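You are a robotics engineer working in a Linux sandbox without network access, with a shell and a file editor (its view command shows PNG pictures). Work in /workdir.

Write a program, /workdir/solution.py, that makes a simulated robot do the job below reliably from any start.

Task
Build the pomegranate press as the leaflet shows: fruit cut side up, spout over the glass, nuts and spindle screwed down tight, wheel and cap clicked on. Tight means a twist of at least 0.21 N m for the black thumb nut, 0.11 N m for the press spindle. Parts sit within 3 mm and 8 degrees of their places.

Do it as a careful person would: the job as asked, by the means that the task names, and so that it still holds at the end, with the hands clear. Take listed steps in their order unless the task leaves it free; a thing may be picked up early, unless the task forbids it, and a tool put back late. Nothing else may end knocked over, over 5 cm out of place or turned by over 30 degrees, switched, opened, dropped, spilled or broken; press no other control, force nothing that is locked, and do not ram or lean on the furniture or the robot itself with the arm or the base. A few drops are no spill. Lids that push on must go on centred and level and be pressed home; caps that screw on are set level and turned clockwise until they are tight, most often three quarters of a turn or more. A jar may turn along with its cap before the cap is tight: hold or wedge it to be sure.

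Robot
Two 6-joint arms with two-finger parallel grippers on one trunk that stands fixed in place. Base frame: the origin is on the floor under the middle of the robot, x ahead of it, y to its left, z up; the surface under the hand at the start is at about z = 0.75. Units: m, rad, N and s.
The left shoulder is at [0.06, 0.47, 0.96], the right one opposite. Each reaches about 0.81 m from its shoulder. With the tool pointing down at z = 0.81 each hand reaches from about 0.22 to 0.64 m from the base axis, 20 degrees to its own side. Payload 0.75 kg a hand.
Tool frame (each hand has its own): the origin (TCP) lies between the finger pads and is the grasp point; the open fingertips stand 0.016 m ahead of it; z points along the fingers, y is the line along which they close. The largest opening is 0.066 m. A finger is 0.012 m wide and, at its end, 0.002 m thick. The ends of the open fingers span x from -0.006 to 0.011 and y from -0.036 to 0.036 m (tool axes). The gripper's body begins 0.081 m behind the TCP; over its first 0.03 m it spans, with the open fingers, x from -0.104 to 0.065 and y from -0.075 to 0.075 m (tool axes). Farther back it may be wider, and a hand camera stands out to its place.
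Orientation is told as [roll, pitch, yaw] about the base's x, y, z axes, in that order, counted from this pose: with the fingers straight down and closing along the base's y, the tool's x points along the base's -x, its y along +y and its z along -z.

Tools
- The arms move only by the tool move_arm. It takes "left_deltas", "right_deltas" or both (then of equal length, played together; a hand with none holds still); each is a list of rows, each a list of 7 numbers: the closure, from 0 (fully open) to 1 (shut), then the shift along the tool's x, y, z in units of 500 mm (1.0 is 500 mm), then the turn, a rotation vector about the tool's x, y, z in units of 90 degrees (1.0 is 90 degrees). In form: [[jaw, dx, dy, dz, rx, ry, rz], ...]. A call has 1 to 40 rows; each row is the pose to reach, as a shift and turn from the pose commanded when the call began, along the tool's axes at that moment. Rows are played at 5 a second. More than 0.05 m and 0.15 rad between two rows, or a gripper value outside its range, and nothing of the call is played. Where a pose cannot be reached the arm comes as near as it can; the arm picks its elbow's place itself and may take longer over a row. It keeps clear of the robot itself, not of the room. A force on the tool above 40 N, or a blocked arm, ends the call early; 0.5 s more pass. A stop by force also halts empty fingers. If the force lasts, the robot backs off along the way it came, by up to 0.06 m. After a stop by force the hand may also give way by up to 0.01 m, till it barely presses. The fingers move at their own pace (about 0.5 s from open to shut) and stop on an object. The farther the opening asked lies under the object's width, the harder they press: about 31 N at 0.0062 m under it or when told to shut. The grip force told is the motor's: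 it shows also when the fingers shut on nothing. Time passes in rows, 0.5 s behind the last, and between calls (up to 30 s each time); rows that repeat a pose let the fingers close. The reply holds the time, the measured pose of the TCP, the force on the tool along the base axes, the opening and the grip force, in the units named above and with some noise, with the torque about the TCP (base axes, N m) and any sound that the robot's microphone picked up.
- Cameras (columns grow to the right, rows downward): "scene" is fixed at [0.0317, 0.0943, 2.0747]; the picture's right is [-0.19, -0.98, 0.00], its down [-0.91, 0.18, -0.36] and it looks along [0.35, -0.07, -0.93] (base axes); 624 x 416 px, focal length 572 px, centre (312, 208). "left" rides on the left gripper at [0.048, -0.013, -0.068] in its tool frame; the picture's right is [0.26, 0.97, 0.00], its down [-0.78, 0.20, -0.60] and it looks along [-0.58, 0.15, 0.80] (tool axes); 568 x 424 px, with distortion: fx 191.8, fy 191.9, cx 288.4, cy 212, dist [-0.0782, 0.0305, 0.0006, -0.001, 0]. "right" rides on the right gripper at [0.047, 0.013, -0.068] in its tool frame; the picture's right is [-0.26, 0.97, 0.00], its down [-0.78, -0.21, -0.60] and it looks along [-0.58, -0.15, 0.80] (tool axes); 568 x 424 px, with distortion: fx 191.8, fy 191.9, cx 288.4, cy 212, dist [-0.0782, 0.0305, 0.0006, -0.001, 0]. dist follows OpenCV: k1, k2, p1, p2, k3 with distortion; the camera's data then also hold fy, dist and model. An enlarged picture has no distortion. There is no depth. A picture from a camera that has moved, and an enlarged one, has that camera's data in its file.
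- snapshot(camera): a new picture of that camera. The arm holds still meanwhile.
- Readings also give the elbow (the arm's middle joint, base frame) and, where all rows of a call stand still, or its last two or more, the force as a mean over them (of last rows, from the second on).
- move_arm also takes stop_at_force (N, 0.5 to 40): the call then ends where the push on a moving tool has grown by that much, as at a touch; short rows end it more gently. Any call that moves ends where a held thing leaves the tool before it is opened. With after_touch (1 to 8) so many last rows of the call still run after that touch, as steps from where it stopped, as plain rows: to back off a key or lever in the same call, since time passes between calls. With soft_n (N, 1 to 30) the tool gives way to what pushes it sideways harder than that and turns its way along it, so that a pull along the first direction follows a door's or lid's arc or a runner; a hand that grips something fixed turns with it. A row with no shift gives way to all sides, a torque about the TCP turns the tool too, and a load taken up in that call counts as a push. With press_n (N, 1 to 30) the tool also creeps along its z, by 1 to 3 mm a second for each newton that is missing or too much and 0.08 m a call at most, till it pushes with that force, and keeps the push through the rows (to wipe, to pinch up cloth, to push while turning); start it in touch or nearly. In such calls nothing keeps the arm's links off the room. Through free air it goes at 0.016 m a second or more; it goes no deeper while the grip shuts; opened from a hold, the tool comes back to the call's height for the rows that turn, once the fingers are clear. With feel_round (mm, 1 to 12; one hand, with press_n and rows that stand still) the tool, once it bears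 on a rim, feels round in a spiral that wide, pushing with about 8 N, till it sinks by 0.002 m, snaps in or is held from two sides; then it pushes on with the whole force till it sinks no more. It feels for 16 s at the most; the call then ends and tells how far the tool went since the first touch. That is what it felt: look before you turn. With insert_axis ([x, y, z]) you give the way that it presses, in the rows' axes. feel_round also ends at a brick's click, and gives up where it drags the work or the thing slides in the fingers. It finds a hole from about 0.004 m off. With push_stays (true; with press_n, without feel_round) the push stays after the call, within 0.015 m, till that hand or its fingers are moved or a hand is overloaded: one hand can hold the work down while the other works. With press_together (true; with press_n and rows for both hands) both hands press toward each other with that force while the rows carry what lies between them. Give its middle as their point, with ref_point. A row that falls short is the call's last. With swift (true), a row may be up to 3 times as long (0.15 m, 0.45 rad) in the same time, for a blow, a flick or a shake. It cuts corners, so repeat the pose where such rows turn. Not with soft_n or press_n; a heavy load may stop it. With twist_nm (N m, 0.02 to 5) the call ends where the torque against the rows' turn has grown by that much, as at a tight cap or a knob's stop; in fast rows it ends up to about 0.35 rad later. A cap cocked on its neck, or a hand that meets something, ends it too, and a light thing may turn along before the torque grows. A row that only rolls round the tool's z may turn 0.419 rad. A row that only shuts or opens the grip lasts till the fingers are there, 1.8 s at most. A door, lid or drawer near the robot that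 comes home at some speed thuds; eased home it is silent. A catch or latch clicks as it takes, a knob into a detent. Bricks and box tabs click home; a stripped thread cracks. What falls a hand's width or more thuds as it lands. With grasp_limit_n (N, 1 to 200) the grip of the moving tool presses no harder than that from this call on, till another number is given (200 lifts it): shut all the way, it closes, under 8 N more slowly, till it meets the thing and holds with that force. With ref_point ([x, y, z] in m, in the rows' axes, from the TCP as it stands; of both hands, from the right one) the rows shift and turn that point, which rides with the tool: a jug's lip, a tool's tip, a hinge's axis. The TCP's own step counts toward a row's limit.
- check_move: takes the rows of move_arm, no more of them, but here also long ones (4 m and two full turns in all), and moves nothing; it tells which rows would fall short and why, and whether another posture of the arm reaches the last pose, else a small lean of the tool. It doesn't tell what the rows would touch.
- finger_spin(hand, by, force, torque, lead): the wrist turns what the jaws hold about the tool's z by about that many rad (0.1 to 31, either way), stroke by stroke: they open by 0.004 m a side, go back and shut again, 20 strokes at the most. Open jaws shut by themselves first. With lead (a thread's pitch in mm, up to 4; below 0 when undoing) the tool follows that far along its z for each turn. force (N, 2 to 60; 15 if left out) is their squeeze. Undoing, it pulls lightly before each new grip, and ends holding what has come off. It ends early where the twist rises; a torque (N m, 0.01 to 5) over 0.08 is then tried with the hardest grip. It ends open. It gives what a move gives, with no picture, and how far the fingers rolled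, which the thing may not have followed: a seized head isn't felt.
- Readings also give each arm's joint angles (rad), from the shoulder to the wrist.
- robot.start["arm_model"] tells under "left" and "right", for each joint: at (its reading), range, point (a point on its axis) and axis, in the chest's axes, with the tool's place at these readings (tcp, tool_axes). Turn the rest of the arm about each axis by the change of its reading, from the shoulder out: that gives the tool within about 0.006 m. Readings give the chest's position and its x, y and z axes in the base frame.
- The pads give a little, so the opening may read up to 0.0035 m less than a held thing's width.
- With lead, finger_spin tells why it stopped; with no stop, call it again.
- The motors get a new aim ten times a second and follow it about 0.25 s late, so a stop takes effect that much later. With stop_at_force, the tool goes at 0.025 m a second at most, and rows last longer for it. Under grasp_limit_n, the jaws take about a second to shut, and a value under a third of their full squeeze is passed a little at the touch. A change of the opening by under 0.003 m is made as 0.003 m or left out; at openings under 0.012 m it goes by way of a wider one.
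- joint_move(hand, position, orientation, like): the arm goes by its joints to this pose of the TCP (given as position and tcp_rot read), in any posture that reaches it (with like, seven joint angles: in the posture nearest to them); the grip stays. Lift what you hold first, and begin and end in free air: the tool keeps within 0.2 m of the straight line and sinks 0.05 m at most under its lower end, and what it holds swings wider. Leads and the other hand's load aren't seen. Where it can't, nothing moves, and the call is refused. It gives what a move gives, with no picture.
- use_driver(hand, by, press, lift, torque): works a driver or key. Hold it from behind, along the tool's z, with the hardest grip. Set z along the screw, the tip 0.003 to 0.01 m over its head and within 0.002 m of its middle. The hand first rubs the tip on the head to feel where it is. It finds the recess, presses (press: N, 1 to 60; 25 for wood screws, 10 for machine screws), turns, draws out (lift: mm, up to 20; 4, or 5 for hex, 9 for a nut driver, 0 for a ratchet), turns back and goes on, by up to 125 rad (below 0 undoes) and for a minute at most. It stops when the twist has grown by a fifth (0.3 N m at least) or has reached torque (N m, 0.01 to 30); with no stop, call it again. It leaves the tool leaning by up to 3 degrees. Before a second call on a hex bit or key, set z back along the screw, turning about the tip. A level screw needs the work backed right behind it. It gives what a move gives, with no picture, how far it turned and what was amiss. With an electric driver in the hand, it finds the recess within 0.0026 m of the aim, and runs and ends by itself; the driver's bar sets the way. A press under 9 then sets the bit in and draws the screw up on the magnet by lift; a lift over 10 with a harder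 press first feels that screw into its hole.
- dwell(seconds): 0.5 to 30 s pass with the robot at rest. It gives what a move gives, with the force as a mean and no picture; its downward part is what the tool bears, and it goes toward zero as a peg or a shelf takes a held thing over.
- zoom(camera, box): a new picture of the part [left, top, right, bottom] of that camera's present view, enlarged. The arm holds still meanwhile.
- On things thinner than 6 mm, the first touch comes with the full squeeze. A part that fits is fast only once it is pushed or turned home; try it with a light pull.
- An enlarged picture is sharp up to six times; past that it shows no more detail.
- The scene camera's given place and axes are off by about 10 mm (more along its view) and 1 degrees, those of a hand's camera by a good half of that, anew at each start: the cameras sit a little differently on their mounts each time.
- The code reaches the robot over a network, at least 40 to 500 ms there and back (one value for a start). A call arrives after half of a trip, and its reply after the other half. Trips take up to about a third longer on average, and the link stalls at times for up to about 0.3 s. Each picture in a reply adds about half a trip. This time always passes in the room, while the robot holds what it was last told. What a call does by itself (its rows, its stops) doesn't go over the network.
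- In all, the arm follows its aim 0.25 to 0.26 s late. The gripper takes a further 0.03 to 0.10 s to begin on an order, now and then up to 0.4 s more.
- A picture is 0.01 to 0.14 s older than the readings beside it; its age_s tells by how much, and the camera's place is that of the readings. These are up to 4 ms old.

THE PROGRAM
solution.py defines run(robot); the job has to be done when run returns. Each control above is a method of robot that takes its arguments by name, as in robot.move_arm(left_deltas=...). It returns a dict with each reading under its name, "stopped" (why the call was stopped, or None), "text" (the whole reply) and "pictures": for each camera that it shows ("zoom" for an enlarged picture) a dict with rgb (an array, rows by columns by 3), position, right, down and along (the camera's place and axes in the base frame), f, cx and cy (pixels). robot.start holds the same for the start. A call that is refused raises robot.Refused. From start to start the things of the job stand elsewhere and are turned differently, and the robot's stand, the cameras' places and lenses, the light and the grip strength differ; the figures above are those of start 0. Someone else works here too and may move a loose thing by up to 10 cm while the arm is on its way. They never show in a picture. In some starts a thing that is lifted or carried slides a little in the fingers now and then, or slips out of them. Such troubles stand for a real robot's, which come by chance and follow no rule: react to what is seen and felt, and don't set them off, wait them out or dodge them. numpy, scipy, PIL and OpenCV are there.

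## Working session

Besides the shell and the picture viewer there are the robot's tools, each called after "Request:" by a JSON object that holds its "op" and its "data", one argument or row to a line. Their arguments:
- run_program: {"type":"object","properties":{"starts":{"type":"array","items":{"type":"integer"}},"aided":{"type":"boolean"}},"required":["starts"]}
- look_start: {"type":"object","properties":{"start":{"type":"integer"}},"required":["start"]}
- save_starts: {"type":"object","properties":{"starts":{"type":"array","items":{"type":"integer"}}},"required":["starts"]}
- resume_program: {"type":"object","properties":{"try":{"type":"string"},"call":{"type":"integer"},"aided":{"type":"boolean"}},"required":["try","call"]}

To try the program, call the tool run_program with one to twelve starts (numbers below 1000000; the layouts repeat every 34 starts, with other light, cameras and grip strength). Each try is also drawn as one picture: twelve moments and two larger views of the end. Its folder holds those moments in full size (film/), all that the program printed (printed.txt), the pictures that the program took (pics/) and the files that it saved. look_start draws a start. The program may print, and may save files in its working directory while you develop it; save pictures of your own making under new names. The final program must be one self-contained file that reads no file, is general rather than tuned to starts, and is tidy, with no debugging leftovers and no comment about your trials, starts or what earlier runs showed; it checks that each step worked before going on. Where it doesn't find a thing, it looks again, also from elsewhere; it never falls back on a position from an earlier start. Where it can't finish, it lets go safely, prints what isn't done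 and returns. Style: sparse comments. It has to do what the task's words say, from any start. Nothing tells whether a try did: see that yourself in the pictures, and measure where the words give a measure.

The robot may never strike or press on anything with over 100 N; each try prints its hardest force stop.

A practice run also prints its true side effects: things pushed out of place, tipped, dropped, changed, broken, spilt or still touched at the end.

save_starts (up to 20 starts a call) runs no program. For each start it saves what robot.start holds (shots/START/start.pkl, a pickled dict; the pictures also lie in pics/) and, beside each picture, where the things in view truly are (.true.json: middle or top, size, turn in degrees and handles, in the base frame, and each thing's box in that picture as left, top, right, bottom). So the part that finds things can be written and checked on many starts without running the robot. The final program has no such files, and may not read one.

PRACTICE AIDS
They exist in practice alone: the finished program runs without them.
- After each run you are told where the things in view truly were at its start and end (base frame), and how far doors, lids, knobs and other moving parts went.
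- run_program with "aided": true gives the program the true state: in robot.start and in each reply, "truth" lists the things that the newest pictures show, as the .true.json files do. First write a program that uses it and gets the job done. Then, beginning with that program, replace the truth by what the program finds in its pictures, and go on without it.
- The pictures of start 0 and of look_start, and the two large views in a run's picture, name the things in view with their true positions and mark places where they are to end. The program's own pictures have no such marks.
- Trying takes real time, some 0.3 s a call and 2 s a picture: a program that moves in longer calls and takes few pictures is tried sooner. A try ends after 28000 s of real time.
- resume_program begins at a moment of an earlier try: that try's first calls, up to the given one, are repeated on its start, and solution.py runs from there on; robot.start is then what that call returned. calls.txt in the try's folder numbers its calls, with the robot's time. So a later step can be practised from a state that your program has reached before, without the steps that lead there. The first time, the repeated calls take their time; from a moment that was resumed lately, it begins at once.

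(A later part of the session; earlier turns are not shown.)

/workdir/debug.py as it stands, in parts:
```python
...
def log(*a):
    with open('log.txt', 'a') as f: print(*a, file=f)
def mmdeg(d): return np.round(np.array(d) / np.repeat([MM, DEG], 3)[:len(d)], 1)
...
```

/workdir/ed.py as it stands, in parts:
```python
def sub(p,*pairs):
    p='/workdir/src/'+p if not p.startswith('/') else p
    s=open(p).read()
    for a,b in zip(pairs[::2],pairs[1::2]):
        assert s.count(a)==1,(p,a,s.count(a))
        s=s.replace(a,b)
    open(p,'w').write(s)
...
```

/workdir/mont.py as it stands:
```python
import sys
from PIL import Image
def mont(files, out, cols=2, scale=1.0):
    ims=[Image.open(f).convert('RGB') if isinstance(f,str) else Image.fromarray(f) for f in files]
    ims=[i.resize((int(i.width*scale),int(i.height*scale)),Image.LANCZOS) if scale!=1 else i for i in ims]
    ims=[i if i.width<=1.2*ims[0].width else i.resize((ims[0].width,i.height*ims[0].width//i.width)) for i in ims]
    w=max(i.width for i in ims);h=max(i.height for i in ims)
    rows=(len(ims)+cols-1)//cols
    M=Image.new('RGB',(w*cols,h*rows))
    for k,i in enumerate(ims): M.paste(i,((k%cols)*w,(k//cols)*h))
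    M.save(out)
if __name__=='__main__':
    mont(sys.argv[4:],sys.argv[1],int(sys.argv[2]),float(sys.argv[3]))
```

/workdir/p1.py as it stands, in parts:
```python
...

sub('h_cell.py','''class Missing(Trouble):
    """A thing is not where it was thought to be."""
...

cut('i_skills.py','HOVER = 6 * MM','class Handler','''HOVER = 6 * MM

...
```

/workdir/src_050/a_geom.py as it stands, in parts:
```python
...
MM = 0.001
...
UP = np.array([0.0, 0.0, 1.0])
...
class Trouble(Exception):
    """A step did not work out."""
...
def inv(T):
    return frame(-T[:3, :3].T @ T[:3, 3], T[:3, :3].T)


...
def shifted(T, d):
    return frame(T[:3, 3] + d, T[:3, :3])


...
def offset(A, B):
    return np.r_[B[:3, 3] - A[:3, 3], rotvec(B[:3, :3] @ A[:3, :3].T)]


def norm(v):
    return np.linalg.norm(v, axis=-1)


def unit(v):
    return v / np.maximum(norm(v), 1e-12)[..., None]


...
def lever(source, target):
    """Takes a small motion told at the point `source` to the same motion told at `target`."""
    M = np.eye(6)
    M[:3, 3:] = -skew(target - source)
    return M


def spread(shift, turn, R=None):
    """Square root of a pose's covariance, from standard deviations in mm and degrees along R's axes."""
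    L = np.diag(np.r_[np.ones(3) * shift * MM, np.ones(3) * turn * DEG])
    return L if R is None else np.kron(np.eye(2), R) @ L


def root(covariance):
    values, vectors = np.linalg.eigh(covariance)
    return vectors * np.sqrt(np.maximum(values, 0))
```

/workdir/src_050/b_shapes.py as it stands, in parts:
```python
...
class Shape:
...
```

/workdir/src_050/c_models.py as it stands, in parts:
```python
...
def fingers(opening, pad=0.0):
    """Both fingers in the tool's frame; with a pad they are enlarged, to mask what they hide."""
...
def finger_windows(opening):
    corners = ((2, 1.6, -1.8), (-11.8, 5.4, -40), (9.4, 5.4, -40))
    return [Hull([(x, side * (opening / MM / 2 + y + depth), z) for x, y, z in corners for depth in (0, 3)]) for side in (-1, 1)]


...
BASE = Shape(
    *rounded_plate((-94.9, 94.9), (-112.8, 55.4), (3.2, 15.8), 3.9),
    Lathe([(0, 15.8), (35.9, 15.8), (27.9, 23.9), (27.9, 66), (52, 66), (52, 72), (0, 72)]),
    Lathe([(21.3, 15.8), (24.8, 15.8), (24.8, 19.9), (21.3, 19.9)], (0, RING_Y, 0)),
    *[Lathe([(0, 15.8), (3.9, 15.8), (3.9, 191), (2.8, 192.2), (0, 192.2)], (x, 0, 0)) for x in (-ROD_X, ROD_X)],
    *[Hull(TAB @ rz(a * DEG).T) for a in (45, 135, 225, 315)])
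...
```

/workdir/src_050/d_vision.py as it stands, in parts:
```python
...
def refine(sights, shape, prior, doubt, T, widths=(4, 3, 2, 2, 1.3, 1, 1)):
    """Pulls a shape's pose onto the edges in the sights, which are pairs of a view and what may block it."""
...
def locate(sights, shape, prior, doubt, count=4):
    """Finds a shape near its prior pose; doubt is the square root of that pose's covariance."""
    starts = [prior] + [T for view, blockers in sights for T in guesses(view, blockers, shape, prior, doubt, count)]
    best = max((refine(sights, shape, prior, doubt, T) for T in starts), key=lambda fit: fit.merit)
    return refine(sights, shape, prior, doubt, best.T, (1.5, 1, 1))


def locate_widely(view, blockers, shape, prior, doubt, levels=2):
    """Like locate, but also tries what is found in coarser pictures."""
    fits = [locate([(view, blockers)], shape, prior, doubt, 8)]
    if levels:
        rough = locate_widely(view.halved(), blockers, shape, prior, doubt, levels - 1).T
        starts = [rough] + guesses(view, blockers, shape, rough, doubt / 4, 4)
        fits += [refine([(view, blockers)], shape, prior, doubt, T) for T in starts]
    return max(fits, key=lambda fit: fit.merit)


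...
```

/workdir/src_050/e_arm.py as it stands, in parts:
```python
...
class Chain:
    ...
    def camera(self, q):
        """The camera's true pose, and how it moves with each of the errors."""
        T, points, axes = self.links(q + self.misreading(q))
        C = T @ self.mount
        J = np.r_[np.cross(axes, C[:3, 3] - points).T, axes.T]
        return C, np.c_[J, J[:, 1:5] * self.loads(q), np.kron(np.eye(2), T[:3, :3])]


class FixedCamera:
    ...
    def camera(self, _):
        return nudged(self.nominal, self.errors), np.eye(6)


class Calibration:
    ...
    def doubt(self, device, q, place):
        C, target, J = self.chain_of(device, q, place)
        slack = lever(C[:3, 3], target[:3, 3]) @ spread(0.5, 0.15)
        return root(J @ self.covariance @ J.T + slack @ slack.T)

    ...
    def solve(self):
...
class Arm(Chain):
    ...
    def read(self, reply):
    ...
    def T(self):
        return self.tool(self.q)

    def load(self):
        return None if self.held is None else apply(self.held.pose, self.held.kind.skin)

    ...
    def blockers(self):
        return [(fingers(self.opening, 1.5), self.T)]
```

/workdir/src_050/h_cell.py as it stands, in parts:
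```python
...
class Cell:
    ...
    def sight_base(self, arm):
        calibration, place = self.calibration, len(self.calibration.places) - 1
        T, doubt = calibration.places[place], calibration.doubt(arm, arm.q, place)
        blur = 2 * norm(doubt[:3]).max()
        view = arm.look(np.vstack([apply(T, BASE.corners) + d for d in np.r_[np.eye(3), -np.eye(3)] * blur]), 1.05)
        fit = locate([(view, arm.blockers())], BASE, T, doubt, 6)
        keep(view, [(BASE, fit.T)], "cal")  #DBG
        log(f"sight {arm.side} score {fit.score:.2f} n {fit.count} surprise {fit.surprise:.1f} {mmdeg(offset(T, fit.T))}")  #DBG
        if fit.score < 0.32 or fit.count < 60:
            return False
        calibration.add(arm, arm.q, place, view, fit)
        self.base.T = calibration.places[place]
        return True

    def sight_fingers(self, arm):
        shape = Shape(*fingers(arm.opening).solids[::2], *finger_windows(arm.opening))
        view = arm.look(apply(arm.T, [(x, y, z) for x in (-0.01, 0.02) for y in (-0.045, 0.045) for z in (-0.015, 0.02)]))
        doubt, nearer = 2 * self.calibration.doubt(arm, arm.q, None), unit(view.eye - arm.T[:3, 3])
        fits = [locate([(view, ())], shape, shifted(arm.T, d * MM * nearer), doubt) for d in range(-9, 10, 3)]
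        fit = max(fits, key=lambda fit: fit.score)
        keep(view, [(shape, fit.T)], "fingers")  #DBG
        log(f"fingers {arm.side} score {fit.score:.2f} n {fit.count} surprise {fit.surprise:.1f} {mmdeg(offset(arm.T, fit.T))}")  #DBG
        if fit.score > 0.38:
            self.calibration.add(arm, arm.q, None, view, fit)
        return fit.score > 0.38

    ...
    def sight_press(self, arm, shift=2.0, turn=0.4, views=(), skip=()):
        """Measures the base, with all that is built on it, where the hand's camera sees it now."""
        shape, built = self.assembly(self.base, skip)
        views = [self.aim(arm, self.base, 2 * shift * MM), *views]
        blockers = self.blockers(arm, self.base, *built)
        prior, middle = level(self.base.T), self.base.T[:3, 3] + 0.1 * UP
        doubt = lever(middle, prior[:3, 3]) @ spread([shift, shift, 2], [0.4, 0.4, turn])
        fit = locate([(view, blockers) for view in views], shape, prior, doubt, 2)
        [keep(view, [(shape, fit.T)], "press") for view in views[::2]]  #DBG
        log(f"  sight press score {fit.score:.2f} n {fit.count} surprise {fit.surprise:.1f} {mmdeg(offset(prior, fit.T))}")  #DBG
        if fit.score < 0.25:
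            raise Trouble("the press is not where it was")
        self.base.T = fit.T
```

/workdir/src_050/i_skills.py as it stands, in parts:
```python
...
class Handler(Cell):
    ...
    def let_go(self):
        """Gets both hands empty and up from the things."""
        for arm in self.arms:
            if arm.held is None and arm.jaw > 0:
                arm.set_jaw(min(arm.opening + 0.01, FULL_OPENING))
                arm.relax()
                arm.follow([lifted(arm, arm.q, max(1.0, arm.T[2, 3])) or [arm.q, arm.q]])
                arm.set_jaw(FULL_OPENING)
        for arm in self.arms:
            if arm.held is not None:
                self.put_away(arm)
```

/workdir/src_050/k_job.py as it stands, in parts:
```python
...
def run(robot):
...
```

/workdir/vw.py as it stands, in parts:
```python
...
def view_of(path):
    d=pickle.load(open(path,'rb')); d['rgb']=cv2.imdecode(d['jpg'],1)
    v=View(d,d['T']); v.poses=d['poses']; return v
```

View /workdir/v/a.png

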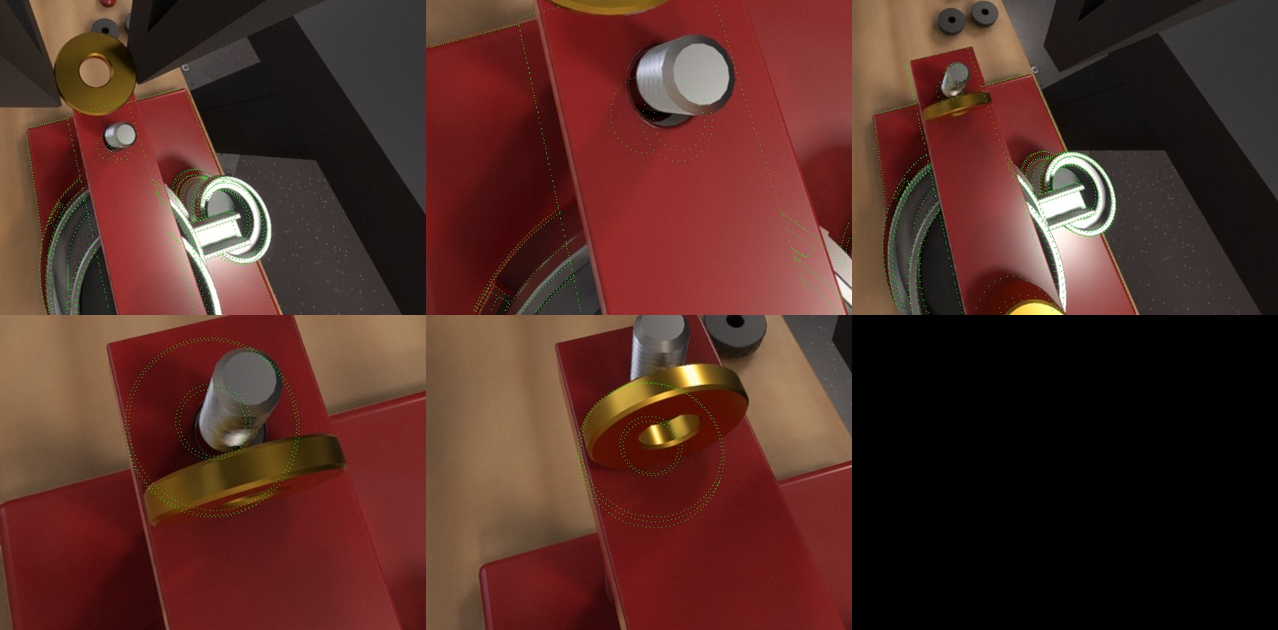

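```bash
cd /workdir; for d in runs/049_start* runs/050_start*; do echo ${d#*start} $(grep '^sight \(left\|right\)' $d/log.txt | awk '{printf "%d/%d ",$4*100,$8}') "| press min" $(grep 'sight press' $d/log.txt | awk '{print $4}' | sort | head -3); done; python mont.py v/a.png 3 0.75 $(grep -B1 '^sight right' runs/050_start76/log.txt | grep '\[k' | tr -dc '0-9\n' | head -6 | while read k; do ls runs/050_start76/k/$(printf %03d $k)_*.jpg; done); sed -n '/^class Calibration/,$p' src/e_arm.py
```

```text
20 43/2 60/10 50/2 48/3 55/5 57/3 53/1 52/7 59/5 55/1 56/1 57/0 57/0 57/0 | press min 0.39 0.42 0.42
24 46/1 54/7 56/1 56/1 57/0 56/1 56/1 48/5 53/2 57/2 53/1 56/1 57/1 55/0 | press min 0.38 0.46 0.48
27 43/2 50/2 54/0 56/0 50/1 53/0 51/0 56/1 54/1 54/1 59/1 56/1 59/0 60/0 | press min 0.37 0.43 0.45
28 42/2 48/1 55/2 55/1 53/0 56/0 54/0 48/3 60/3 57/2 48/1 60/0 57/1 53/0 | press min 0.41 0.44 0.45
29 57/8 65/3 57/1 63/4 64/1 60/1 56/1 53/4 53/4 59/1 57/4 55/1 51/0 53/1 | press min 0.16 0.39 0.49
30 51/7 55/7 59/5 63/1 60/1 65/1 65/0 54/3 60/3 65/1 64/0 60/1 56/0 55/1 | press min 0.43 0.44 0.44
31 55/2 56/5 66/3 64/8 62/0 60/2 61/0 51/2 55/0 61/2 56/1 57/0 56/0 56/0 | press min 0.52 0.52 0.53
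32 44/4 52/8 55/3 54/0 59/1 53/2 55/1 48/0 50/1 51/1 52/2 49/0 56/1 57/2 | press min 0.41 0.45 0.45
33 46/2 51/2 63/2 59/2 57/3 50/1 53/1 45/0 51/5 53/2 50/1 52/1 46/1 48/1 | press min 0.40 0.40 0.40
49 53/1 62/4 60/0 63/1 63/0 65/0 68/0 52/0 55/3 56/1 56/1 62/0 57/0 56/0 | press min 0.49 0.51 0.53
53 46/2 52/3 53/1 56/0 56/1 51/0 50/0 38/2 47/4 45/3 48/0 43/0 48/2 48/1 | press min 0.44 0.46 0.46
54 54/3 64/4 64/3 59/1 63/2 68/0 61/0 48/6 52/3 51/1 53/0 52/2 55/1 53/0 | press min 0.52 0.52 0.54
68 53/4 60/6 65/0 62/0 60/0 54/0 57/0 47/3 63/1 55/2 57/0 62/0 63/2 62/0 | press min 0.51 0.53 0.54
69 52/2 62/1 55/0 62/0 59/0 60/0 61/0 43/2 49/5 48/2 53/0 55/1 51/1 52/0 | press min 0.51 0.53 0.57
70 46/5 55/1 54/3 59/0 55/0 53/0 62/1 46/4 60/6 54/2 55/0 51/1 51/0 56/1 | press min 0.00 0.49 0.50
71 50/4 56/0 66/1 63/1 60/1 56/0 56/0 48/1 61/8 56/9 52/1 63/1 65/2 60/2 | press min 0.49 0.51 0.53
72 53/1 56/5 65/2 61/0 62/0 56/0 56/0 47/6 48/4 55/2 45/9 50/2 49/4 44/1 | press min 0.48 0.48 0.50
73 49/3 56/5 64/4 57/1 56/0 54/1 55/2 42/1 54/6 53/10 55/2 60/0 60/2 53/0 | press min 0.53 0.53 0.54
74 45/0 56/4 62/5 60/1 53/0 50/1 55/1 45/2 50/3 54/0 56/1 56/0 52/1 49/0 | press min 0.49 0.49 0.52
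75 48/2 56/1 65/1 63/1 56/1 56/1 57/0 47/4 57/11 50/10 52/4 56/1 56/3 57/2 | press min 0.53 0.54 0.54
76 49/3 56/1 63/1 65/0 56/0 54/0 60/0 41/10 57/19 37/9 37/5 39/20 39/2 33/6 | press min 0.30 0.34 0.43
77 47/1 50/4 60/2 60/2 52/2 52/1 50/0 51/4 56/3 55/2 63/1 62/1 57/1 56/0 | press min 0.45 0.51 0.55
78 45/1 50/5 52/1 59/0 60/5 54/2 52/1 48/1 57/2 51/0 53/1 59/0 63/0 57/0 | press min 0.46 0.48 0.49
79 56/1 59/1 69/1 64/1 60/0 57/2 60/1 47/3 60/5 54/2 61/0 66/1 62/0 54/0 | press min 0.52 0.53 0.53
class Calibration:
    """Fits the errors of both arms and all three cameras to sightings of the base and of the fingers."""

    def __init__(self, devices):
        self.devices, self.sightings, self.places = devices, [], []
        ends = np.cumsum([len(d.guess) for d in devices])
        self.slots = {d: slice(end - len(d.guess), end) for d, end in zip(devices, ends)}
        self.size = ends[-1]
        self.covariance = None

    def new_place(self, T):
        self.places.append(level(T))
        self.solve()

    def chain_of(self, device, q, place):
        """The camera's pose, the target's pose, and how the target as seen strays from it with each unknown."""
        C, motion = device.camera(q)
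        J = np.zeros((6, self.size + 6 * len(self.places)))
        if place is None:
            target, motion = C @ inv(device.mount), motion * (np.arange(motion.shape[1]) >= 10)
        else:
            target = self.places[place]
            J[:, self.size + 6 * place:self.size + 6 * place + 6] = -np.eye(6)
        J[:, self.slots[device]] = lever(C[:3, 3], target[:3, 3]) @ motion
        return C, target, J

    def doubt(self, device, q, place):
        C, target, J = self.chain_of(device, q, place)
        slack = lever(C[:3, 3], target[:3, 3]) @ spread(0.5, 0.15)
        return root(J @ self.covariance @ J.T + slack @ slack.T)

    def add(self, device, q, place, view, fit):
        M = lever(view.eye, fit.T[:3, 3])
        floor = M @ (spread(0.25, 0.05) if place is not None else spread(0.15, 0.1))
        if isinstance(device, FixedCamera):
            floor = spread(0.3, 0.05)
        info = fit.info @ np.linalg.inv(np.eye(6) + floor @ floor.T @ fit.info)
        weight = root((info + info.T) / 2).T @ np.kron(np.eye(2), view.T[:3, :3])
        self.sightings.append((device, q, place, inv(view.T) @ fit.T, weight))
        self.solve()

    def weed(self):
        self.sightings = [s for s, misfit in zip(self.sightings, self.misfits) if misfit < 5]
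        self.solve()

    def solve(self):
        n = self.size + 6 * len(self.places)
        flat = 1 / np.array([0.1, 0.1, 0.7 * MM, 0.03 * DEG, 0.03 * DEG, 0.5]) ** 2
        for step in range(6):
            H, g = np.zeros((n, n)), np.zeros(n)
            for device, slot in self.slots.items():
                H[slot, slot] = np.linalg.inv(device.doubt @ device.doubt.T)
                g[slot] = H[slot, slot] @ (device.guess - device.errors)
            for k, T in enumerate(self.places):
                slot = slice(self.size + 6 * k, self.size + 6 * k + 6)
                H[slot, slot] = np.diag(flat)
                g[slot] = flat * offset(T, level(T))
            self.misfits = []
            for device, q, place, seen, weight in self.sightings:
                C, target, J = self.chain_of(device, q, place)
                W = weight @ np.kron(np.eye(2), C[:3, :3].T)
                r, J = W @ offset(target, C @ seen), W @ J
                trust = 1 / (1 + r @ r / 25) if step > 1 else 1.0
                H += trust * J.T @ J
                g -= trust * J.T @ r
                self.misfits.append(norm(r))
            self.covariance = np.linalg.inv(H)
            change = self.covariance @ g
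            for device, slot in self.slots.items():
                device.errors = device.errors + change[slot]
            self.places = [nudged(T, d) for T, d in zip(self.places, change[self.size:].reshape(-1, 6))]


class Arm(Chain):
    """Moves one arm by wanted joint readings, leading each joint by the dead band of its friction."""

    def __init__(self, robot, side):
        super().__init__(side, robot.start)
        self.robot, self.lens = robot, robot.start["pictures"][side]
        self.lag, self.jaw = np.zeros(6), 0.0
        self.held, self.as_taken, self.gripped, self.clicked = None, None, 0.0, False
        self.read(robot.start)

    def read(self, reply):
        near = np.delete(np.array(reply[self.side + "_joint angles"], float), 2)
        q = self.joints(self.read_pose(reply), near)
        self.q = near if q is None or np.abs(q - near).max() > 0.1 else q
        self.opening = reply[self.side + "_grip_width"]
        self.force = np.array(reply[self.side + "_contact_force"])
        self.reply = reply
        self.clicked |= any(sound in reply["text"].partition("heard:")[2] for sound in ("snap", "click"))
        log(f"    {self.side} {self.T[:3, 3] * 1e3} w {self.opening * 1e3:.1f} F {self.force} {said(reply)}")  #DBG

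    @property
    def T(self):
        return self.tool(self.q)

    def load(self):
        return None if self.held is None else apply(self.held.pose, self.held.kind.skin)

    def band(self, q):
        """How far each joint trails its aim for its friction, which grows with its load."""
        return DEAD_BAND + np.r_[0, np.abs(self.loads(q)[:2]) * (1.05e-3, 0.5e-3), 0, 0, 0]

    def rows(self, path):
        """The rows that take the arm through these joint readings, and the joint aim that they end on."""
        origin = inv(self.links(self.q + self.lag)[0])
        lead, last, rows = self.lag, self.q, []
        for q in path:
            band = self.band(q)
            lead = np.clip(lead, -band, band)
            pace = np.minimum(np.abs(q - last) / 1.5e-3, 1 if norm(q - last) < 0.04 else 0.5)
            lead = lead + (band * np.sign(q - last) - lead) * pace
            T, last = origin @ self.links(q + lead)[0], q
            rows.append([self.jaw, *(T[:3, 3] / 0.5), *(rotvec(T[:3, :3]) / (math.pi / 2))])
        return rows, last + lead

    def took(self, reply, aim=None, free=False):
        self.read(reply)
        short = f"{self.side} hand out of reach" in reply["text"]
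        self.lag = np.zeros(6) if aim is None or short or reply["stopped"] else aim - self.q
        if self.held and (self.opening < 0.5 * self.gripped or "left the tool" in str(reply["stopped"])):
            thing, self.held = self.held, None
            thing.lose("has left the fingers")
        if aim is not None and not reply["stopped"] and (short or free):
            miss = offset(self.links(self.q)[0], self.links(aim)[0])
            if norm(miss[:3]) > 0.035 or norm(miss[3:]) > 0.15:
                raise Trouble(f"the {self.side} arm has fallen short of its way")

    def relax(self, share=1.0, dragged=0):
        """A free joint trails its aim by its dead band if it was just dragged along, and never by more."""
        band = self.band(self.q)
        self.lag += share * (np.where(dragged, dragged * band, np.clip(self.lag, -band, band)) - self.lag)

    def play(self, path, free=True, **options):
        while path:
            turn = np.cumsum(norm(np.diff([self.q] + path, axis=0)))
            count = max(1, min(40, int((turn < 2.2).sum())))
            part, path, before = path[:count], path[count:], self.q
            rows, aim = self.rows(part)
            lag = self.lag.copy()  #DBG
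            self.took(self.robot.move_arm(**{self.side + "_deltas": rows}, **options), aim, free)
            moved(self, count, free, before, lag, part, aim)  #DBG
            if self.reply["stopped"]:
                if free and "stop_at_force" not in options:
                    raise Trouble(f"the {self.side} arm was stopped: {self.reply['stopped']}")
                return
            if free:
                went, least = (self.q - part[-6], 5e-3) if count > 5 else (self.q - before, 0.8e-3)
                way = np.sign(aim - part[-1])
                self.relax(min(0.25 + 1.5 * turn[count - 1], 1), way * (way * went > least))

    def paced(self, legs, speed):
        """One joint reading per row along the legs, easing in and out of each."""
        path = []
        for leg in legs:
            poses = [self.links(q)[0] for q in leg]
            moves = np.array([offset(A, B) for A, B in zip(poses, poses[1:])])
            swings = np.abs(np.diff(leg, axis=0)) / 0.14
            # With the elbow nearly straight, its friction reads as a large force on the tool.
            swings[:, 1:3] *= np.maximum(1.3 / (np.array(leg)[1:, 2:3] - 0.15), 1)
            cost = np.max([norm(moves[:, :3]) / speed, norm(moves[:, 3:]) / 0.1, swings.max(1)], 0)
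            marks = np.r_[0, np.cumsum(cost + 1e-9)]
            if marks[-1] < 0.01:
                continue
            count = int(marks[-1] + 2.0)
            strides = np.minimum(1, 0.4 * np.minimum(np.arange(count) + 1, count - np.arange(count)))
            while strides.sum() < marks[-1]:
                strides = np.insert(strides, count // 2, 1)
            stops = np.cumsum(strides) / strides.sum() * marks[-1]
            path += list(np.array([np.interp(stops, marks, joint) for joint in np.transpose(leg)]).T)
        return path

    def follow(self, legs, speed=0.032, **options):
        path = self.paced(legs, speed)
        if path:
            self.play(path + path[-1:], **options)

    def leg(self, q, B, turns=0):
        """Joint readings from q to the pose B, the wrist going straight and the tool turning about the vertical."""
        A = self.tool(q)
        swing = yaw_of(B @ inv(A)) + turns * math.tau
        lean = rotvec(rz(-swing) @ B[:3, :3] @ A[:3, :3].T)
        start, end = (T[:3, 3] - T[:3, 2] * TOOL_LENGTH for T in (A, B))
        count = int(max(norm(end - start) / 0.012, (abs(swing) + norm(lean)) / 0.07)) + 1
        path = [q]
        for s in np.arange(1, count + 1) / count:
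            R = rz(s * swing) @ rot(s * lean) @ A[:3, :3]
            q = self.readings(frame(start + s * (end - start) + R[:, 2] * TOOL_LENGTH, R), q)
            if q is None or np.abs(q - path[-1]).max() > 0.45:
                return None
            path.append(q)
        return path

    def line(self, T, speed=0.02, **options):
        leg = self.leg(self.q, T)
        if leg is None:
            raise Trouble(f"the {self.side} arm cannot go there")
        self.follow([leg], speed, **options)

    def stray(self, T, point):
        """What is left to go to T, told at a point that rides with the tool."""
        now = self.T
        return np.r_[apply(T, point) - apply(now, point), rotvec(T[:3, :3] @ now[:3, :3].T)]

    def settle(self, T, point=(0, 0, 0.01), within=0.6 * MM, rise=0.0, slack=1.5 * MM, tries=5):
        """Closes in on T in small steps, coming down from `rise` above it, till the point is in place."""
        for step in range(tries):
            gap = self.stray(T, point)
            if norm(gap[:2]) < within and abs(gap[2]) < slack and norm(gap[3:]) < 0.8 * DEG:
                break
            if gap[2] < -slack:
                gap[2] = min(gap[2] + max(0.0, rise - (step + 1) * 2 * MM), 0)
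            elif gap[2] < slack:
                gap[2] = -0.3 * MM
            gap[3:] *= 0.6
            now = self.T
            q = self.readings(nudged(now, lever(apply(now, point), now[:3, 3]) @ gap), self.q)
            if q is None:
                break
            self.play([q, q])
        log(f"settle {step} {np.round(self.stray(T, point) / np.repeat([MM, DEG], 3), 1)}")  #DBG
        return norm(self.stray(T, point)[:2])

    def roll(self, angle, step, lead=0.0, **options):
        """Turns the tool about its own axis, advancing by `lead` a turn; tells how far the wrist has gone."""
        turns = np.linspace(0, angle, math.ceil(abs(angle) / step) + 1)
        rows = [[self.jaw, 0, 0, a / math.tau * lead / 0.5, 0, 0, a / (math.pi / 2)] for a in turns[1:]]
        before, aim = self.q[5], self.q + self.lag
        ahead = self.joints(self.links(aim)[0] @ frame((0, 0, angle / math.tau * lead)), aim)
        aim = np.r_[(aim if ahead is None else ahead)[:5], aim[5] + self.sign * angle]
        self.took(self.robot.move_arm(**{self.side + "_deltas": rows}, **options), aim)
        return self.sign * (self.q[5] - before)

    def set_jaw(self, opening, force=None):
        self.jaw = float(np.clip(1 - opening / FULL_OPENING, 0, 1))
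        options = {} if force is None else {"grasp_limit_n": force}
        self.read(self.robot.move_arm(**{self.side + "_deltas": [[self.jaw, 0, 0, 0, 0, 0, 0]] * (1 if force is None else 2)}, **options))

    def look(self, points, margin=1.15):
        """An enlarged picture of the hand's camera that takes in these points."""
        lens, size = self.lens, np.array(self.lens["rgb"].shape[1::-1])
        local = apply(inv(self.camera(self.q)[0]), points)
        slope = np.clip(local[:, :2] / np.maximum(local[:, 2:], 0.02), -1.3, 1.3)
        r2 = np.minimum((slope ** 2).sum(1, keepdims=True), 1.5)
        pixels = slope * (1 + lens["dist"][0] * r2 + lens["dist"][1] * r2 ** 2) * lens["f"] + (lens["cx"], lens["cy"])
        share = np.clip((np.ptp(pixels, axis=0) * margin / size).max(), 1 / 6, 0.75)
        corner = np.clip((pixels.min(0) + pixels.max(0) - share * size) / 2, 0, (1 - share) * size)
        window = [int(v) for v in (*corner, *(corner + share * size))]
        for _ in range(3):
            before = self.links(self.q)[0]
            reply = self.robot.zoom(camera=self.side, box=window)
            picture = reply["pictures"]["zoom"]
            seen = camera_pose(picture) @ inv(self.nominal_mount)
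            q = self.joints(seen, self.q)
            self.q = self.q if q is None else q
            if norm(offset(before, seen)[:3]) < 0.5 * MM:
                break
        return View(picture, self.camera(self.q)[0])

    def covers(self, points):
        """Which of these points, given in the tool's frame, lie in the picture of the hand's camera."""
        local = apply(inv(self.mount), points)
        return (np.abs(local[:, :2]) < (1.15, 0.95) * local[:, 2:]).all(1)

    def blockers(self):
        return [(fingers(self.opening, 1.5), self.T)]
```

View /workdir/v/a.png

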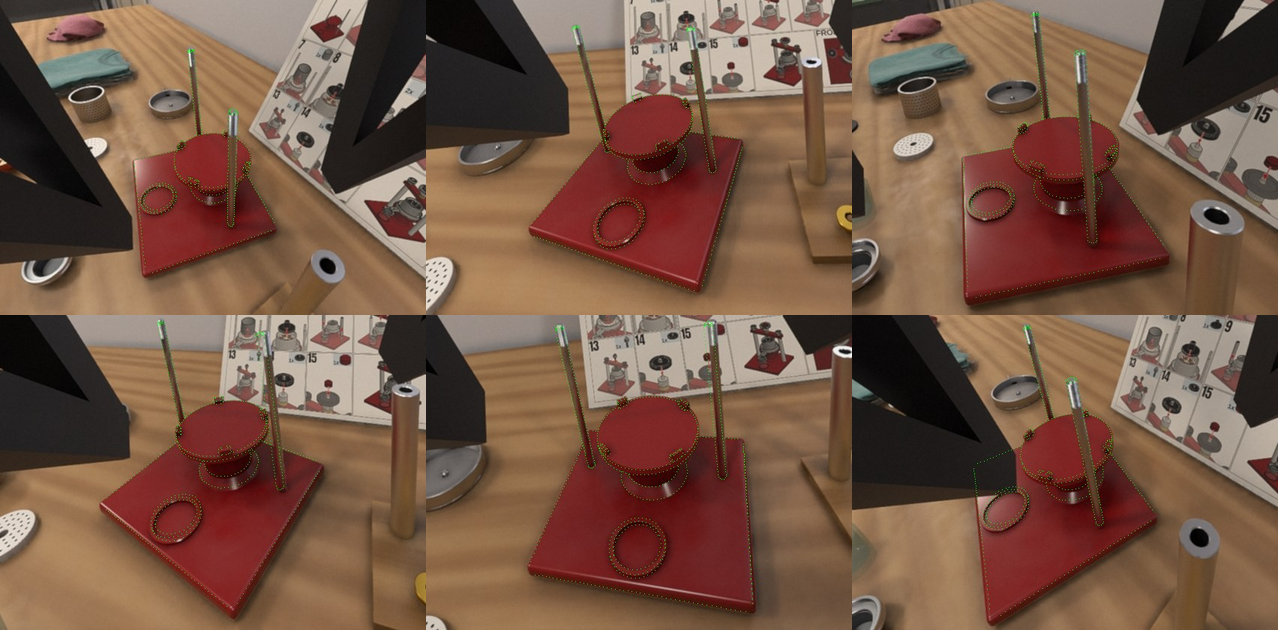

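```bash
cd /workdir; export OMP_NUM_THREADS=1 OPENBLAS_NUM_THREADS=1; cat > t.py <<'E'
exec(open('vw.py').read())
d='runs/050_start76'
st=sorted(int(x.split('state')[1][:-4]) for x in glob.glob(d+'/state*.pkl'))
c=load('050_start76',st[0]); print(np.round(c.calibration.misfits,1), [(s[0].side[0] if hasattr(s[0],'side') else 's')+('f' if s[2] is None else '') for s in c.calibration.sightings])
for a in c.arms: print(a.side,np.linalg.solve(a.doubt,a.errors-a.guess))
arm=c.arms[1]
for f in sorted(glob.glob(d+'/k/0[12]*_cal.pkl'))[-7:]:
    v=view_of(f); T=v.poses[0]; hand=[(fingers(0.066,1.5),v.T@inv(arm.mount))]
    fit=locate([(v,hand)],BASE,T,lever(T[:3,3]+0.08*UP,T[:3,3])@spread(6,1.5),12)
    print(f[-11:],'%.2f'%fit.score,mmdeg(offset(T,fit.T)), 'range change %.1f'%(1e3*(norm(fit.T[:3,3]-v.eye)-norm(T[:3,3]-v.eye))))
for f in sorted(glob.glob(d+'/k/0[12]*_fingers.pkl'))[-3:]:
    v=view_of(f); T=v.poses[0]; shape=Shape(*fingers(0.066).solids[::2], *finger_windows(0.066)); n=unit(v.eye-T[:3,3])
    print([(k,round(float(locate([(v,())],shape,shifted(T,k*MM*n),spread(1,1)).score),2)) for k in range(-9,10,3)])
E
python t.py; sed -n '/^class Chain/,/def links/p' src/e_arm.py
```

```text
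[0.3 1.4 1.9 1.5 1.  1.  1.2 1.2 1.1 0.8 0.7 3.9 2.7 0.5 2.6 0.6 3.6 0.6 2.8 2.6] ['s', 'l', 'l', 'l', 'lf', 'l', 'lf', 'l', 'lf', 'l', 'l', 'r', 'r', 'rf', 'r', 'rf', 'r', 'rf', 'r', 'r']
left [ 0.6  0.1  0.4 -1.5 -0.5 -0.4  0.   0.7  0.   0.1  0.7  0.1  0.   0.   0.3  0.5]
right [ 0.8 -1.   1.3 -1.3 -0.8  1.4  0.5  0.7 -0.3 -0.5  0.8  1.6  1.7 -0.2  0.3  0.8]
011_cal.pkl 0.49 [-3.6 -6.3  5.3  0.3  0.1 -0.4] range change -8.7
012_cal.pkl 0.58 [-0.3 -0.1  0.4  0.1 -0.  -0.1] range change -0.5
013_cal.pkl 0.54 [-4.2 -8.2  4.4  0.4 -0.3 -0.4] range change -9.7
015_cal.pkl 0.60 [-7.8 -5.4  5.1  0.7 -0.   0.2] range change -10.4
017_cal.pkl 0.60 [-3.7 -0.6  4.3  0.7  0.1  0.5] range change -5.6
019_cal.pkl 0.53 [-3.3 -6.8  4.9  0.3 -0.1 -0.2] range change -8.6
020_cal.pkl 0.52 [-5.4 -4.4  4.7  0.6 -0.   0.2] range change -8.2
[(-9, 0.3), (-6, 0.36), (-3, 0.66), (0, 0.67), (3, 0.67), (6, 0.54), (9, 0.46)]
[(-9, 0.3), (-6, 0.41), (-3, 0.67), (0, 0.68), (3, 0.68), (6, 0.51), (9, 0.42)]
[(-9, 0.32), (-6, 0.39), (-3, 0.68), (0, 0.68), (3, 0.68), (6, 0.52), (9, 0.41)]
class Chain:
    """The geometry of one arm, with the errors of its joint readings and of its camera's mount."""

    def __init__(self, side, start):
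        self.side, self.sign = side, 1 if side == "right" else -1
        self.shoulder = np.array([0.06, -0.47 * self.sign, 0.96])
        self.nominal_mount = inv(self.read_pose(start)) @ camera_pose(start["pictures"][side])
        self.guess = np.r_[np.zeros(7), -3e-3, np.zeros(8)]
        self.errors = self.guess.copy()
        self.doubt = np.diag(np.r_[np.array([25, 15, 20, 45, 35, 35, 0.5, 3, 7, 5]) * 1e-3, np.zeros(6)])
        self.doubt[10:, 10:] = spread([4, 4, 10], 0.5, self.nominal_mount[:3, :3])

    def read_pose(self, reply):
        turn = Rotation.from_euler("xyz", reply[self.side + "_tcp_rot"]).as_matrix()
        return frame(reply[self.side + "_position"], turn @ DOWN)

    def links(self, q):
```

```bash
cd /workdir; for f in runs/0[3-5]*_start*/log.txt; do grep -B3 'has left the fingers' $f | grep '^    [lr]\|left the fingers' | tail -3 | sed 's/ F \[[^]]*\]//; s/TROUBLE the //; s/has left the fingers//; s/  */ /g; s/stopped in row/row/; s/(\(left\|right\) hand)//; s/ENDED.*the \([a-z]*\) /\1/' | cut -c1-100 | paste -s | sed "s|^|${f:5:11} |" | awk 'NF>1'; done | cut -c1-230; sed -n '/^def find_rack/,/^def find_clutter/p' src/g_survey.py; sed -n '/^def match_metal/,$p' src/d_vision.py; sed -n '1,22p' src/g_survey.py
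```

```text
043_start10  left [314.9 287. 794.6] w 53.4 	 left [314.8 288.1 960.6] w 34.1 row 7 : the held thing left the tool; the commanded pose is now the	fruit 
043_start13  left [518. -53.6 884.7] w 17.0 	 left [516.6 -52.6 932.8] w 0.0 row 9 : the held thing left the tool; the commanded pose is now the 	column 
043_start17  left [552.5 207.4 781. ] w 2.6 	 left [550.8 209.3 928.7] w 0.0 row 6 : the held thing left the tool; the commanded pose is now the 	pan 
046_start24  right [533. -82.8 797.5] w 21.2 	 right [374.6 -9.8 980.9] w 0.0 heard: thud | row 11 : the held thing left the tool; the commanded p	washer 
049_start24  left [292. 236.6 805.5] w 38.9 	 left [292.6 236.5 870.7] w 19.7 row 5 : the held thing left the tool; the commanded pose is now the	glass 
049_start30  right [ 408. -128.3 778.2] w 27.6 	 right [ 407.7 -126.3 793.6] w 0.0 row 4 : the held thing left the tool; the commanded pose is now t	crossbar 
050_start69  left [413. 105.8 804.6] w 39.0 	 left [413.7 105.1 949.8] w 15.2 row 6 : the held thing left the tool; the commanded pose is now the	glass 
050_start70  left [325.9 183.5 890.1] w 18.1 	 left [342.2 152. 987.8] w 0.0 row 5 : the held thing left the tool; the commanded pose is now the m	column 
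050_start77  left [465.3 149.8 938.6] w 0.0 row 7 : the held thing left the tool; the commanded pose is now the 	basket 
def find_rack(top):
    """Finds the rack by the washers, the tops of the columns and the holder on it."""
    marks = [(top.circles(12, 21.5), RACK_SEATS["washer"]), (top.circles(13, 33.5) + top.circles(6.8, 34), [HOLDER]),
             ((top.circles(9.5, 149.5) + top.circles(4.5, 149.5)) / 2, RACK_SEATS["column"])]
    marks = [(cv2.dilate(image, np.ones((2, 2)), anchor=(0, 0))[::2, ::2], seats) for image, seats in marks]
    options = []
    for yaw in np.arange(0, 360, 1.5) * DEG:
        total = sum(np.roll(image, -np.round(rz(yaw)[:2] @ seat / 2).astype(int), (0, 1)) for image, seats in marks for seat in seats)
        options.append((total.max(), frame(top.point(2 * np.array(np.unravel_index(total.argmax(), total.shape))), rz(yaw))))
    fits = [top.fit(LOADED_RACK, T, turn=1.5) for _, T in sorted(options, key=lambda option: -option[0])[:6]]
    return max(fits, key=lambda fit: fit.score)


def turned_to(top, point, colour, marks):
    """The upright pose at a point that lays the most of these marks (mm) on a colour."""
    poses = [frame(point, rz(yaw)) for yaw in np.arange(0, 360, 2) * DEG]
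    cells = [np.clip(top.cells(apply(T, np.array(marks) * MM)), 0, top.size[::-1] - 1).astype(int) for T in poses]
    hits = np.array([top.colours[colour][tuple(c.T)].mean() for c in cells])
    hits = sum(np.roll(hits, k) for k in range(-2, 3)) / 5
    return poses[hits.argmax()], hits.max()


def find_standing(top, name, others, deck):
    """Upright poses at which a thing of this name may stand, on the table or on a deck's board, with a rating of each."""
    kind, found, floor = KINDS[name], [], 0 if deck is None else deck.kind.room[0, 7]
    shown = top.at_height(np.float32(~top.cover([t for t in others if t.name != "rack" and t is not deck], 0)), kind.top / MM / 2)
    for likeness, point in top.peaks(top.at_height(top.likeness("bush" if name == "crossbar" else name) * shown, floor / MM), 6):
        if deck is not None and distances(point[None] + floor / 2 * UP, deck.obstacles()[:1])[0] > 0:
            continue
        point = point + floor * UP
        T, backing = frame(point), 1.0
        if name == "crossbar":
            T, backing = turned_to(top, point, "red", [(s * x, y, 14) for s in (-1, 1) for x in (25, 40, 55, 84) for y in (-10, 10)])
        elif name == "pan":
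            T, _ = turned_to(top, point, "grey", [(x, -y, 10) for y in range(52, 80, 4) for x in (-6, 0, 6)])
        fit = top.fit(kind.shape, T, others, turn=2.0 if kind.symmetry else 0.0)
        found.append((backing * math.sqrt(max(likeness, 0) * fit.score), level(fit.T, point[2])))
    return found


def find_lying(top, name, others):
    """The best match of a long metal thing that lies where none of the others is."""
    kind, image = KINDS[name], top.view.steeliness(0.7)
    broad = cv2.erode(np.uint8(top.colours["grey"] & top.field & ~top.cover(others)), np.ones((33, 33)))
    field = np.uint8(top.field & (cv2.dilate(broad, np.ones((65, 65))) == 0))
    image[cv2.warpPerspective(field, top.H, top.view.size, flags=cv2.WARP_INVERSE_MAP) == 0] = -0.5
    for thing in others:
        for skin in thing.kind.skins if thing.name != "rack" else ():
            cv2.fillConvexPoly(image, cv2.convexHull(np.int32(top.view.pixels(apply(thing.T, skin)))), -0.5)
    flat = top.flatten(np.maximum(image, 0))
    spots = cv2.blur(flat, (15, 15)) - 2 * cv2.blur(flat, (75, 75))
    fits = []
    for _, point in top.peaks(top.at_height(spots, 15), 4):
        for yaw in np.arange(4) * math.pi / 2:
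            centre = [*point[:2], TABLE + kind.width / 2 + 2 * MM, yaw, 5 * DEG]
            fits.append(match_metal([(top.view, image)], kind, centre, [9 * MM, 9 * MM, 2 * MM, 0.6, 5 * DEG], 6))
    return max(fits, key=lambda fit: fit.score, default=Fit(frame()))


def survey(top, wanted, known, deck=None):
    """Finds things like the wanted ones, the plainest first, apart from each other and from the known ones."""
    found, names = [], [thing.name for thing in wanted]
    options = [(rating, name, T) for name in sorted(set(names) & {*LOOKS, "crossbar"})
               for rating, T in find_standing(top, name, known, deck)]
    for thing in wanted:
        if thing.T is not None and not lies(thing.T):
            fit = top.fit(thing.kind.shape, thing.T, known, turn=2.0 if thing.kind.symmetry else 0.0)
            options += [(0.31, thing.name, level(fit.T, thing.T[2, 3]))] if fit.score > 0.45 else []

    def familiar(name, T):
        return any(t.name == name and t.T is not None and norm(offset(t.T, T)[:2]) < 7 * MM for t in wanted)

    for rating, name, T in sorted(options, key=lambda option: -option[0] - 0.1 * familiar(*option[1:])):
        thing = Thing(name, T)
        others = np.vstack([t.obstacles() for t in known + found])
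        free = distances(apply(T, thing.kind.skin * (0.7, 0.7, 0) + (0, 0, 0.008)), others).min() > 0
        if rating > (0.18 if name == "glass" else 0.3) and free and sum(t.name == name for t in found) < names.count(name):
            if not familiar(name, T):  #DBG
                log(f"found {name} {rating:.2f} {T[:2, 3] * 1e3}")  #DBG
            found.append(thing)
    for name in ("spindle", "column"):
        if sum(t.name == name for t in found) < names.count(name):
            fit = find_lying(top, name, known + found)
            if not familiar(name, fit.T):  #DBG
                log(f"found lying {name} {fit.score:.2f} {fit.T[:3, 3] * 1e3} tilt {tilt_of(fit.T) / DEG:.0f}")  #DBG
            found += [Thing(name, fit.T)] if fit.score > 0.33 else []
    return found


def find_clutter(top, things):
def match_metal(sights, kind, centre, sigma, rounds=9):
    """Lays a turned metal thing's silhouette on images of steeliness. Its place is: grip point, yaw and slope."""
    inner, outer = [], []
    for *_, radius, _, low, high in kind.room:
        for z in np.arange(low + MM, high, 2 * MM):
            inner += [(z, u * (radius - 2 * MM)) for u in np.linspace(-1, 1, int(radius / MM / 2.5) + 1)]
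            outer += [(z, side * (radius + 1.5 * MM)) for side in (-1, 1)]
        outer += [(z, side * (radius - 4 * MM)) for z in (low - 2.5 * MM, high + 2.5 * MM) for side in (-1, 1)] * 2
    along, across = np.array(inner + outer).T - [[kind.at], [0]]
    weights = np.r_[np.full(len(inner), 0.5 / len(inner)), np.full(len(outer), -0.5 / len(outer))]
    random, mean, cover = np.random.default_rng(0), np.array(centre, float), np.diag(np.square(sigma))
    for _ in range(rounds):
        trials = random.multivariate_normal(mean, cover, 1500)
        yaw, slope = trials[:, 3:].T
        axis = np.c_[np.cos(yaw) * np.cos(slope), np.sin(yaw) * np.cos(slope), np.sin(slope)]
        scores = 0
        for view, image in sights:
            side = unit(np.cross(axis, trials[:, :3] - view.eye))
            pixels = view.pixels(trials[:, None, :3] + along[:, None] * axis[:, None] + across[:, None] * side[:, None])
            scores = scores + cv2.remap(image, np.float32(pixels), None, cv2.INTER_LINEAR) @ weights / len(sights)
        best = np.argsort(0.004 * np.square((trials - centre) / sigma).sum(1) - scores)[:40]
        if np.ptp(trials[best, 3]) > 2:
            best = best[abs(wrap(trials[best, 3] - trials[best[0], 3])) < 0.6]
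            trials[best, 3] = trials[best[0], 3] + wrap(trials[best, 3] - trials[best[0], 3])
        mean = trials[best].mean(0)
        scatter = trials[best] - mean
        cover = 1.5 * scatter.T @ scatter / len(best) + 0.05 * cover
    return Fit(lying(mean[:3], *mean[3:], kind), float(scores[best[0]]))


# ---------------------------------------------------------------- finding the things from above

AREA = np.array([(x, y, z) for x in (0.22, 0.85) for y in (-0.5, 0.64) for z in (TABLE, TABLE + 0.06)])


def overview(robot, camera, points=AREA, detail=0.9 * MM):
    """One large picture of the scene camera, pieced together from enlarged ones."""
    lens = camera.lens
    size, centre = np.array(lens["rgb"].shape[1::-1]), np.array([lens["cx"], lens["cy"]])
    local = apply(inv(camera.camera(None)[0]), points)
    pixels = np.clip(local[:, :2] / local[:, 2:] * lens["f"] + centre, 0, size)
    tile = size // np.clip(round(local[:, 2].mean() / lens["f"] / detail), 2, 6)
    low = np.minimum(pixels.min(0).astype(int), size - tile)
    high = np.maximum(pixels.max(0).astype(int), low + tile)
    scale = size[0] / tile[0]
    whole = np.zeros((*((high - low) * scale).astype(int)[::-1], 3), np.uint8)
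    steps = [np.linspace(a, b - t, math.ceil((b - a) / t)).astype(int) for a, b, t in zip(low, high, tile)]
    for corner in itertools.product(*steps):
        part = robot.zoom(camera="scene", box=[int(v) for v in (*corner, *(corner + tile))])["pictures"]["zoom"]
        gain = scale * lens["f"] / part["f"]
```

```bash
cd /workdir; export OMP_NUM_THREADS=1 OPENBLAS_NUM_THREADS=1; python - <<'E'
from ed import *
sub('d_vision.py','def locate_widely(','''def locate_in_depth(sights, shape, prior, doubt, steps):
    """Like locate, from starts that lie so many mm nearer to the camera."""
    nearer = unit(sights[0][0].eye - prior[:3, 3])
    return max((locate(sights, shape, shifted(prior, d * MM * nearer), doubt) for d in steps), key=lambda fit: fit.score)


def locate_widely(''')
sub('h_cell.py','''        fit = locate([(view, arm.blockers())], BASE, T, doubt, 6)
''','''        doubt = np.c_[doubt, spread(3, 0.7)]
        fit = locate_in_depth([(view, arm.blockers())], BASE, T, root(doubt @ doubt.T), range(-24, 25, 8))
''','''        doubt, nearer = 2 * self.calibration.doubt(arm, arm.q, None), unit(view.eye - arm.T[:3, 3])
        fits = [locate([(view, ())], shape, shifted(arm.T, d * MM * nearer), doubt) for d in range(-9, 10, 3)]
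        fit = max(fits, key=lambda fit: fit.score)
''','''        fit = locate_in_depth([(view, ())], shape, arm.T, 2 * self.calibration.doubt(arm, arm.q, None), range(-9, 10, 3))
''','if fit.score < 0.32 or fit.count < 60:','if fit.score < 0.38 or fit.count < 60:',
'''        fit = locate([(view, blockers) for view in views], shape, prior, doubt, 2)
''','''        sights = [(view, blockers) for view in views]
        fit = locate(sights, shape, prior, doubt, 2)
        if fit.score < 0.42:
            wider = locate_in_depth(sights, shape, prior, 3 * doubt, (-6, 0, 6))
            log(f"  wider press {fit.score:.2f} {wider.score:.2f} n {fit.count} {wider.count} {mmdeg(offset(fit.T, wider.T))}")  #DBG
            fit = wider if wider.score > fit.score + 0.04 and wider.count > 0.6 * fit.count else fit
''','''        if fit.score < 0.25:
            raise Trouble("the press is not''','''        if fit.score < 0.31:
            raise Trouble("the press is not''')
sub('e_arm.py','''        for leg in legs:
            poses =''','''        for leg in (leg for leg in legs if len(leg) > 1):
            poses =''')
sub('i_skills.py','or [arm.q, arm.q]])','or [arm.q]])')
E
cat > t.py <<'E'
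exec(open('vw.py').read())
def one(run):
    d='runs/'+run; st=sorted(int(x.split('state')[1][:-4]) for x in glob.glob(d+'/state*.pkl')); c=load(run,st[0]); o=run[-2:]; t0=time.time()
    fs=sorted(glob.glob(d+'/k/0[012]*_cal.pkl'))
    for i in (0,1,6,7,8,13):
        v=view_of(fs[i]); T=v.poses[0]; hand=[(fingers(0.066,1.5),v.T@inv(c.arms[i>6].mount))]
        fit=locate_in_depth([(v,hand)],BASE,T,spread(3.2,.75),range(-24,25,8))
        o+=' | %.2f %.2f %5.1f'%(refine([(v,hand)],BASE,T,spread(.01,.01),T,(1,)).score,fit.score,1e3*(norm(fit.T[:3,3]-v.eye)-norm(T[:3,3]-v.eye)))
    return o+' %.0fs'%(time.time()-t0)
from multiprocessing import Pool
for o in Pool(2).map(one,['050_start76','049_start53','050_start72','049_start20','049_start33','050_start74']): print(o)
E
python t.py; grep 'lying spindle' runs/050_start72/log.txt | tail -3; ls runs/050_start72/k/*spindle.jpg | head -2;  python mont.py v/a.png 2 1 $(ls runs/050_start72/k/*spindle.jpg | head -2); sed -n '/def steeliness/,/^    def [a-z]*(/p' src/d_vision.py
```

```text
76 | 0.48 0.48   0.8 | 0.56 0.56  -0.1 | 0.59 0.59   0.2 | 0.41 0.49  -9.2 | 0.58 0.58  -1.4 | 0.34 0.52  -8.3 6s
53 | 0.46 0.46   0.0 | 0.51 0.51   0.1 | 0.49 0.50   0.3 | 0.40 0.40   7.7 | 0.47 0.47  -1.5 | 0.48 0.48  -0.6 6s
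72 | 0.51 0.51  -0.2 | 0.55 0.55   0.1 | 0.55 0.56   0.4 | 0.46 0.46  -0.0 | 0.48 0.48  -0.4 | 0.43 0.45  -0.0 6s
20 | 0.41 0.45  -2.4 | 0.59 0.60  -0.6 | 0.52 0.52  -0.5 | 0.52 0.52   0.1 | 0.56 0.57  -0.3 | 0.58 0.58  -0.1 7s
33 | 0.45 0.45  -0.8 | 0.50 0.50  -1.1 | 0.52 0.53  -1.0 | 0.45 0.45  -0.3 | 0.50 0.51  -0.8 | 0.47 0.47  -0.3 7s
74 | 0.45 0.45  -1.0 | 0.56 0.56  -0.3 | 0.54 0.54  -0.4 | 0.46 0.46   0.1 | 0.53 0.54   0.0 | 0.49 0.49   0.3 6s
  lying spindle score 0.19 tilt 57 [ -3.4 -10.1  -2.5   3.8   1.1   3.6]
found lying spindle 0.41 [ 456.3 -372.3  742.9] tilt 61
  lying spindle score 0.19 tilt 55 [ -7.1 -10.9  -3.5   5.2   1.2  -2.2]
runs/050_start72/k/188_spindle.jpg
runs/050_start72/k/190_spindle.jpg
    def steeliness(self, blur):
        """For each pixel: 1 on bright metal, -1 on warm colours like the table's, 0 on dark grey."""
        r, g, b = np.moveaxis(np.log(cv2.GaussianBlur(self.smooth, (0, 0), blur) + 4), 2, 0)
        wood = (r - b > 0.35) & (r - g < 0.5)
        warmth, light = (np.median((r - b)[wood]), np.median(g[wood])) if wood.mean() > 0.02 else (0.7, np.median(g))
        grey = np.clip((warmth - r + b - 0.1) / 0.4, 0, 1)
        return np.float32(grey * np.clip((g - light + 0.9) / 0.4, 0, 1) - 1 + grey)

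    def ray(self, pixel):
```

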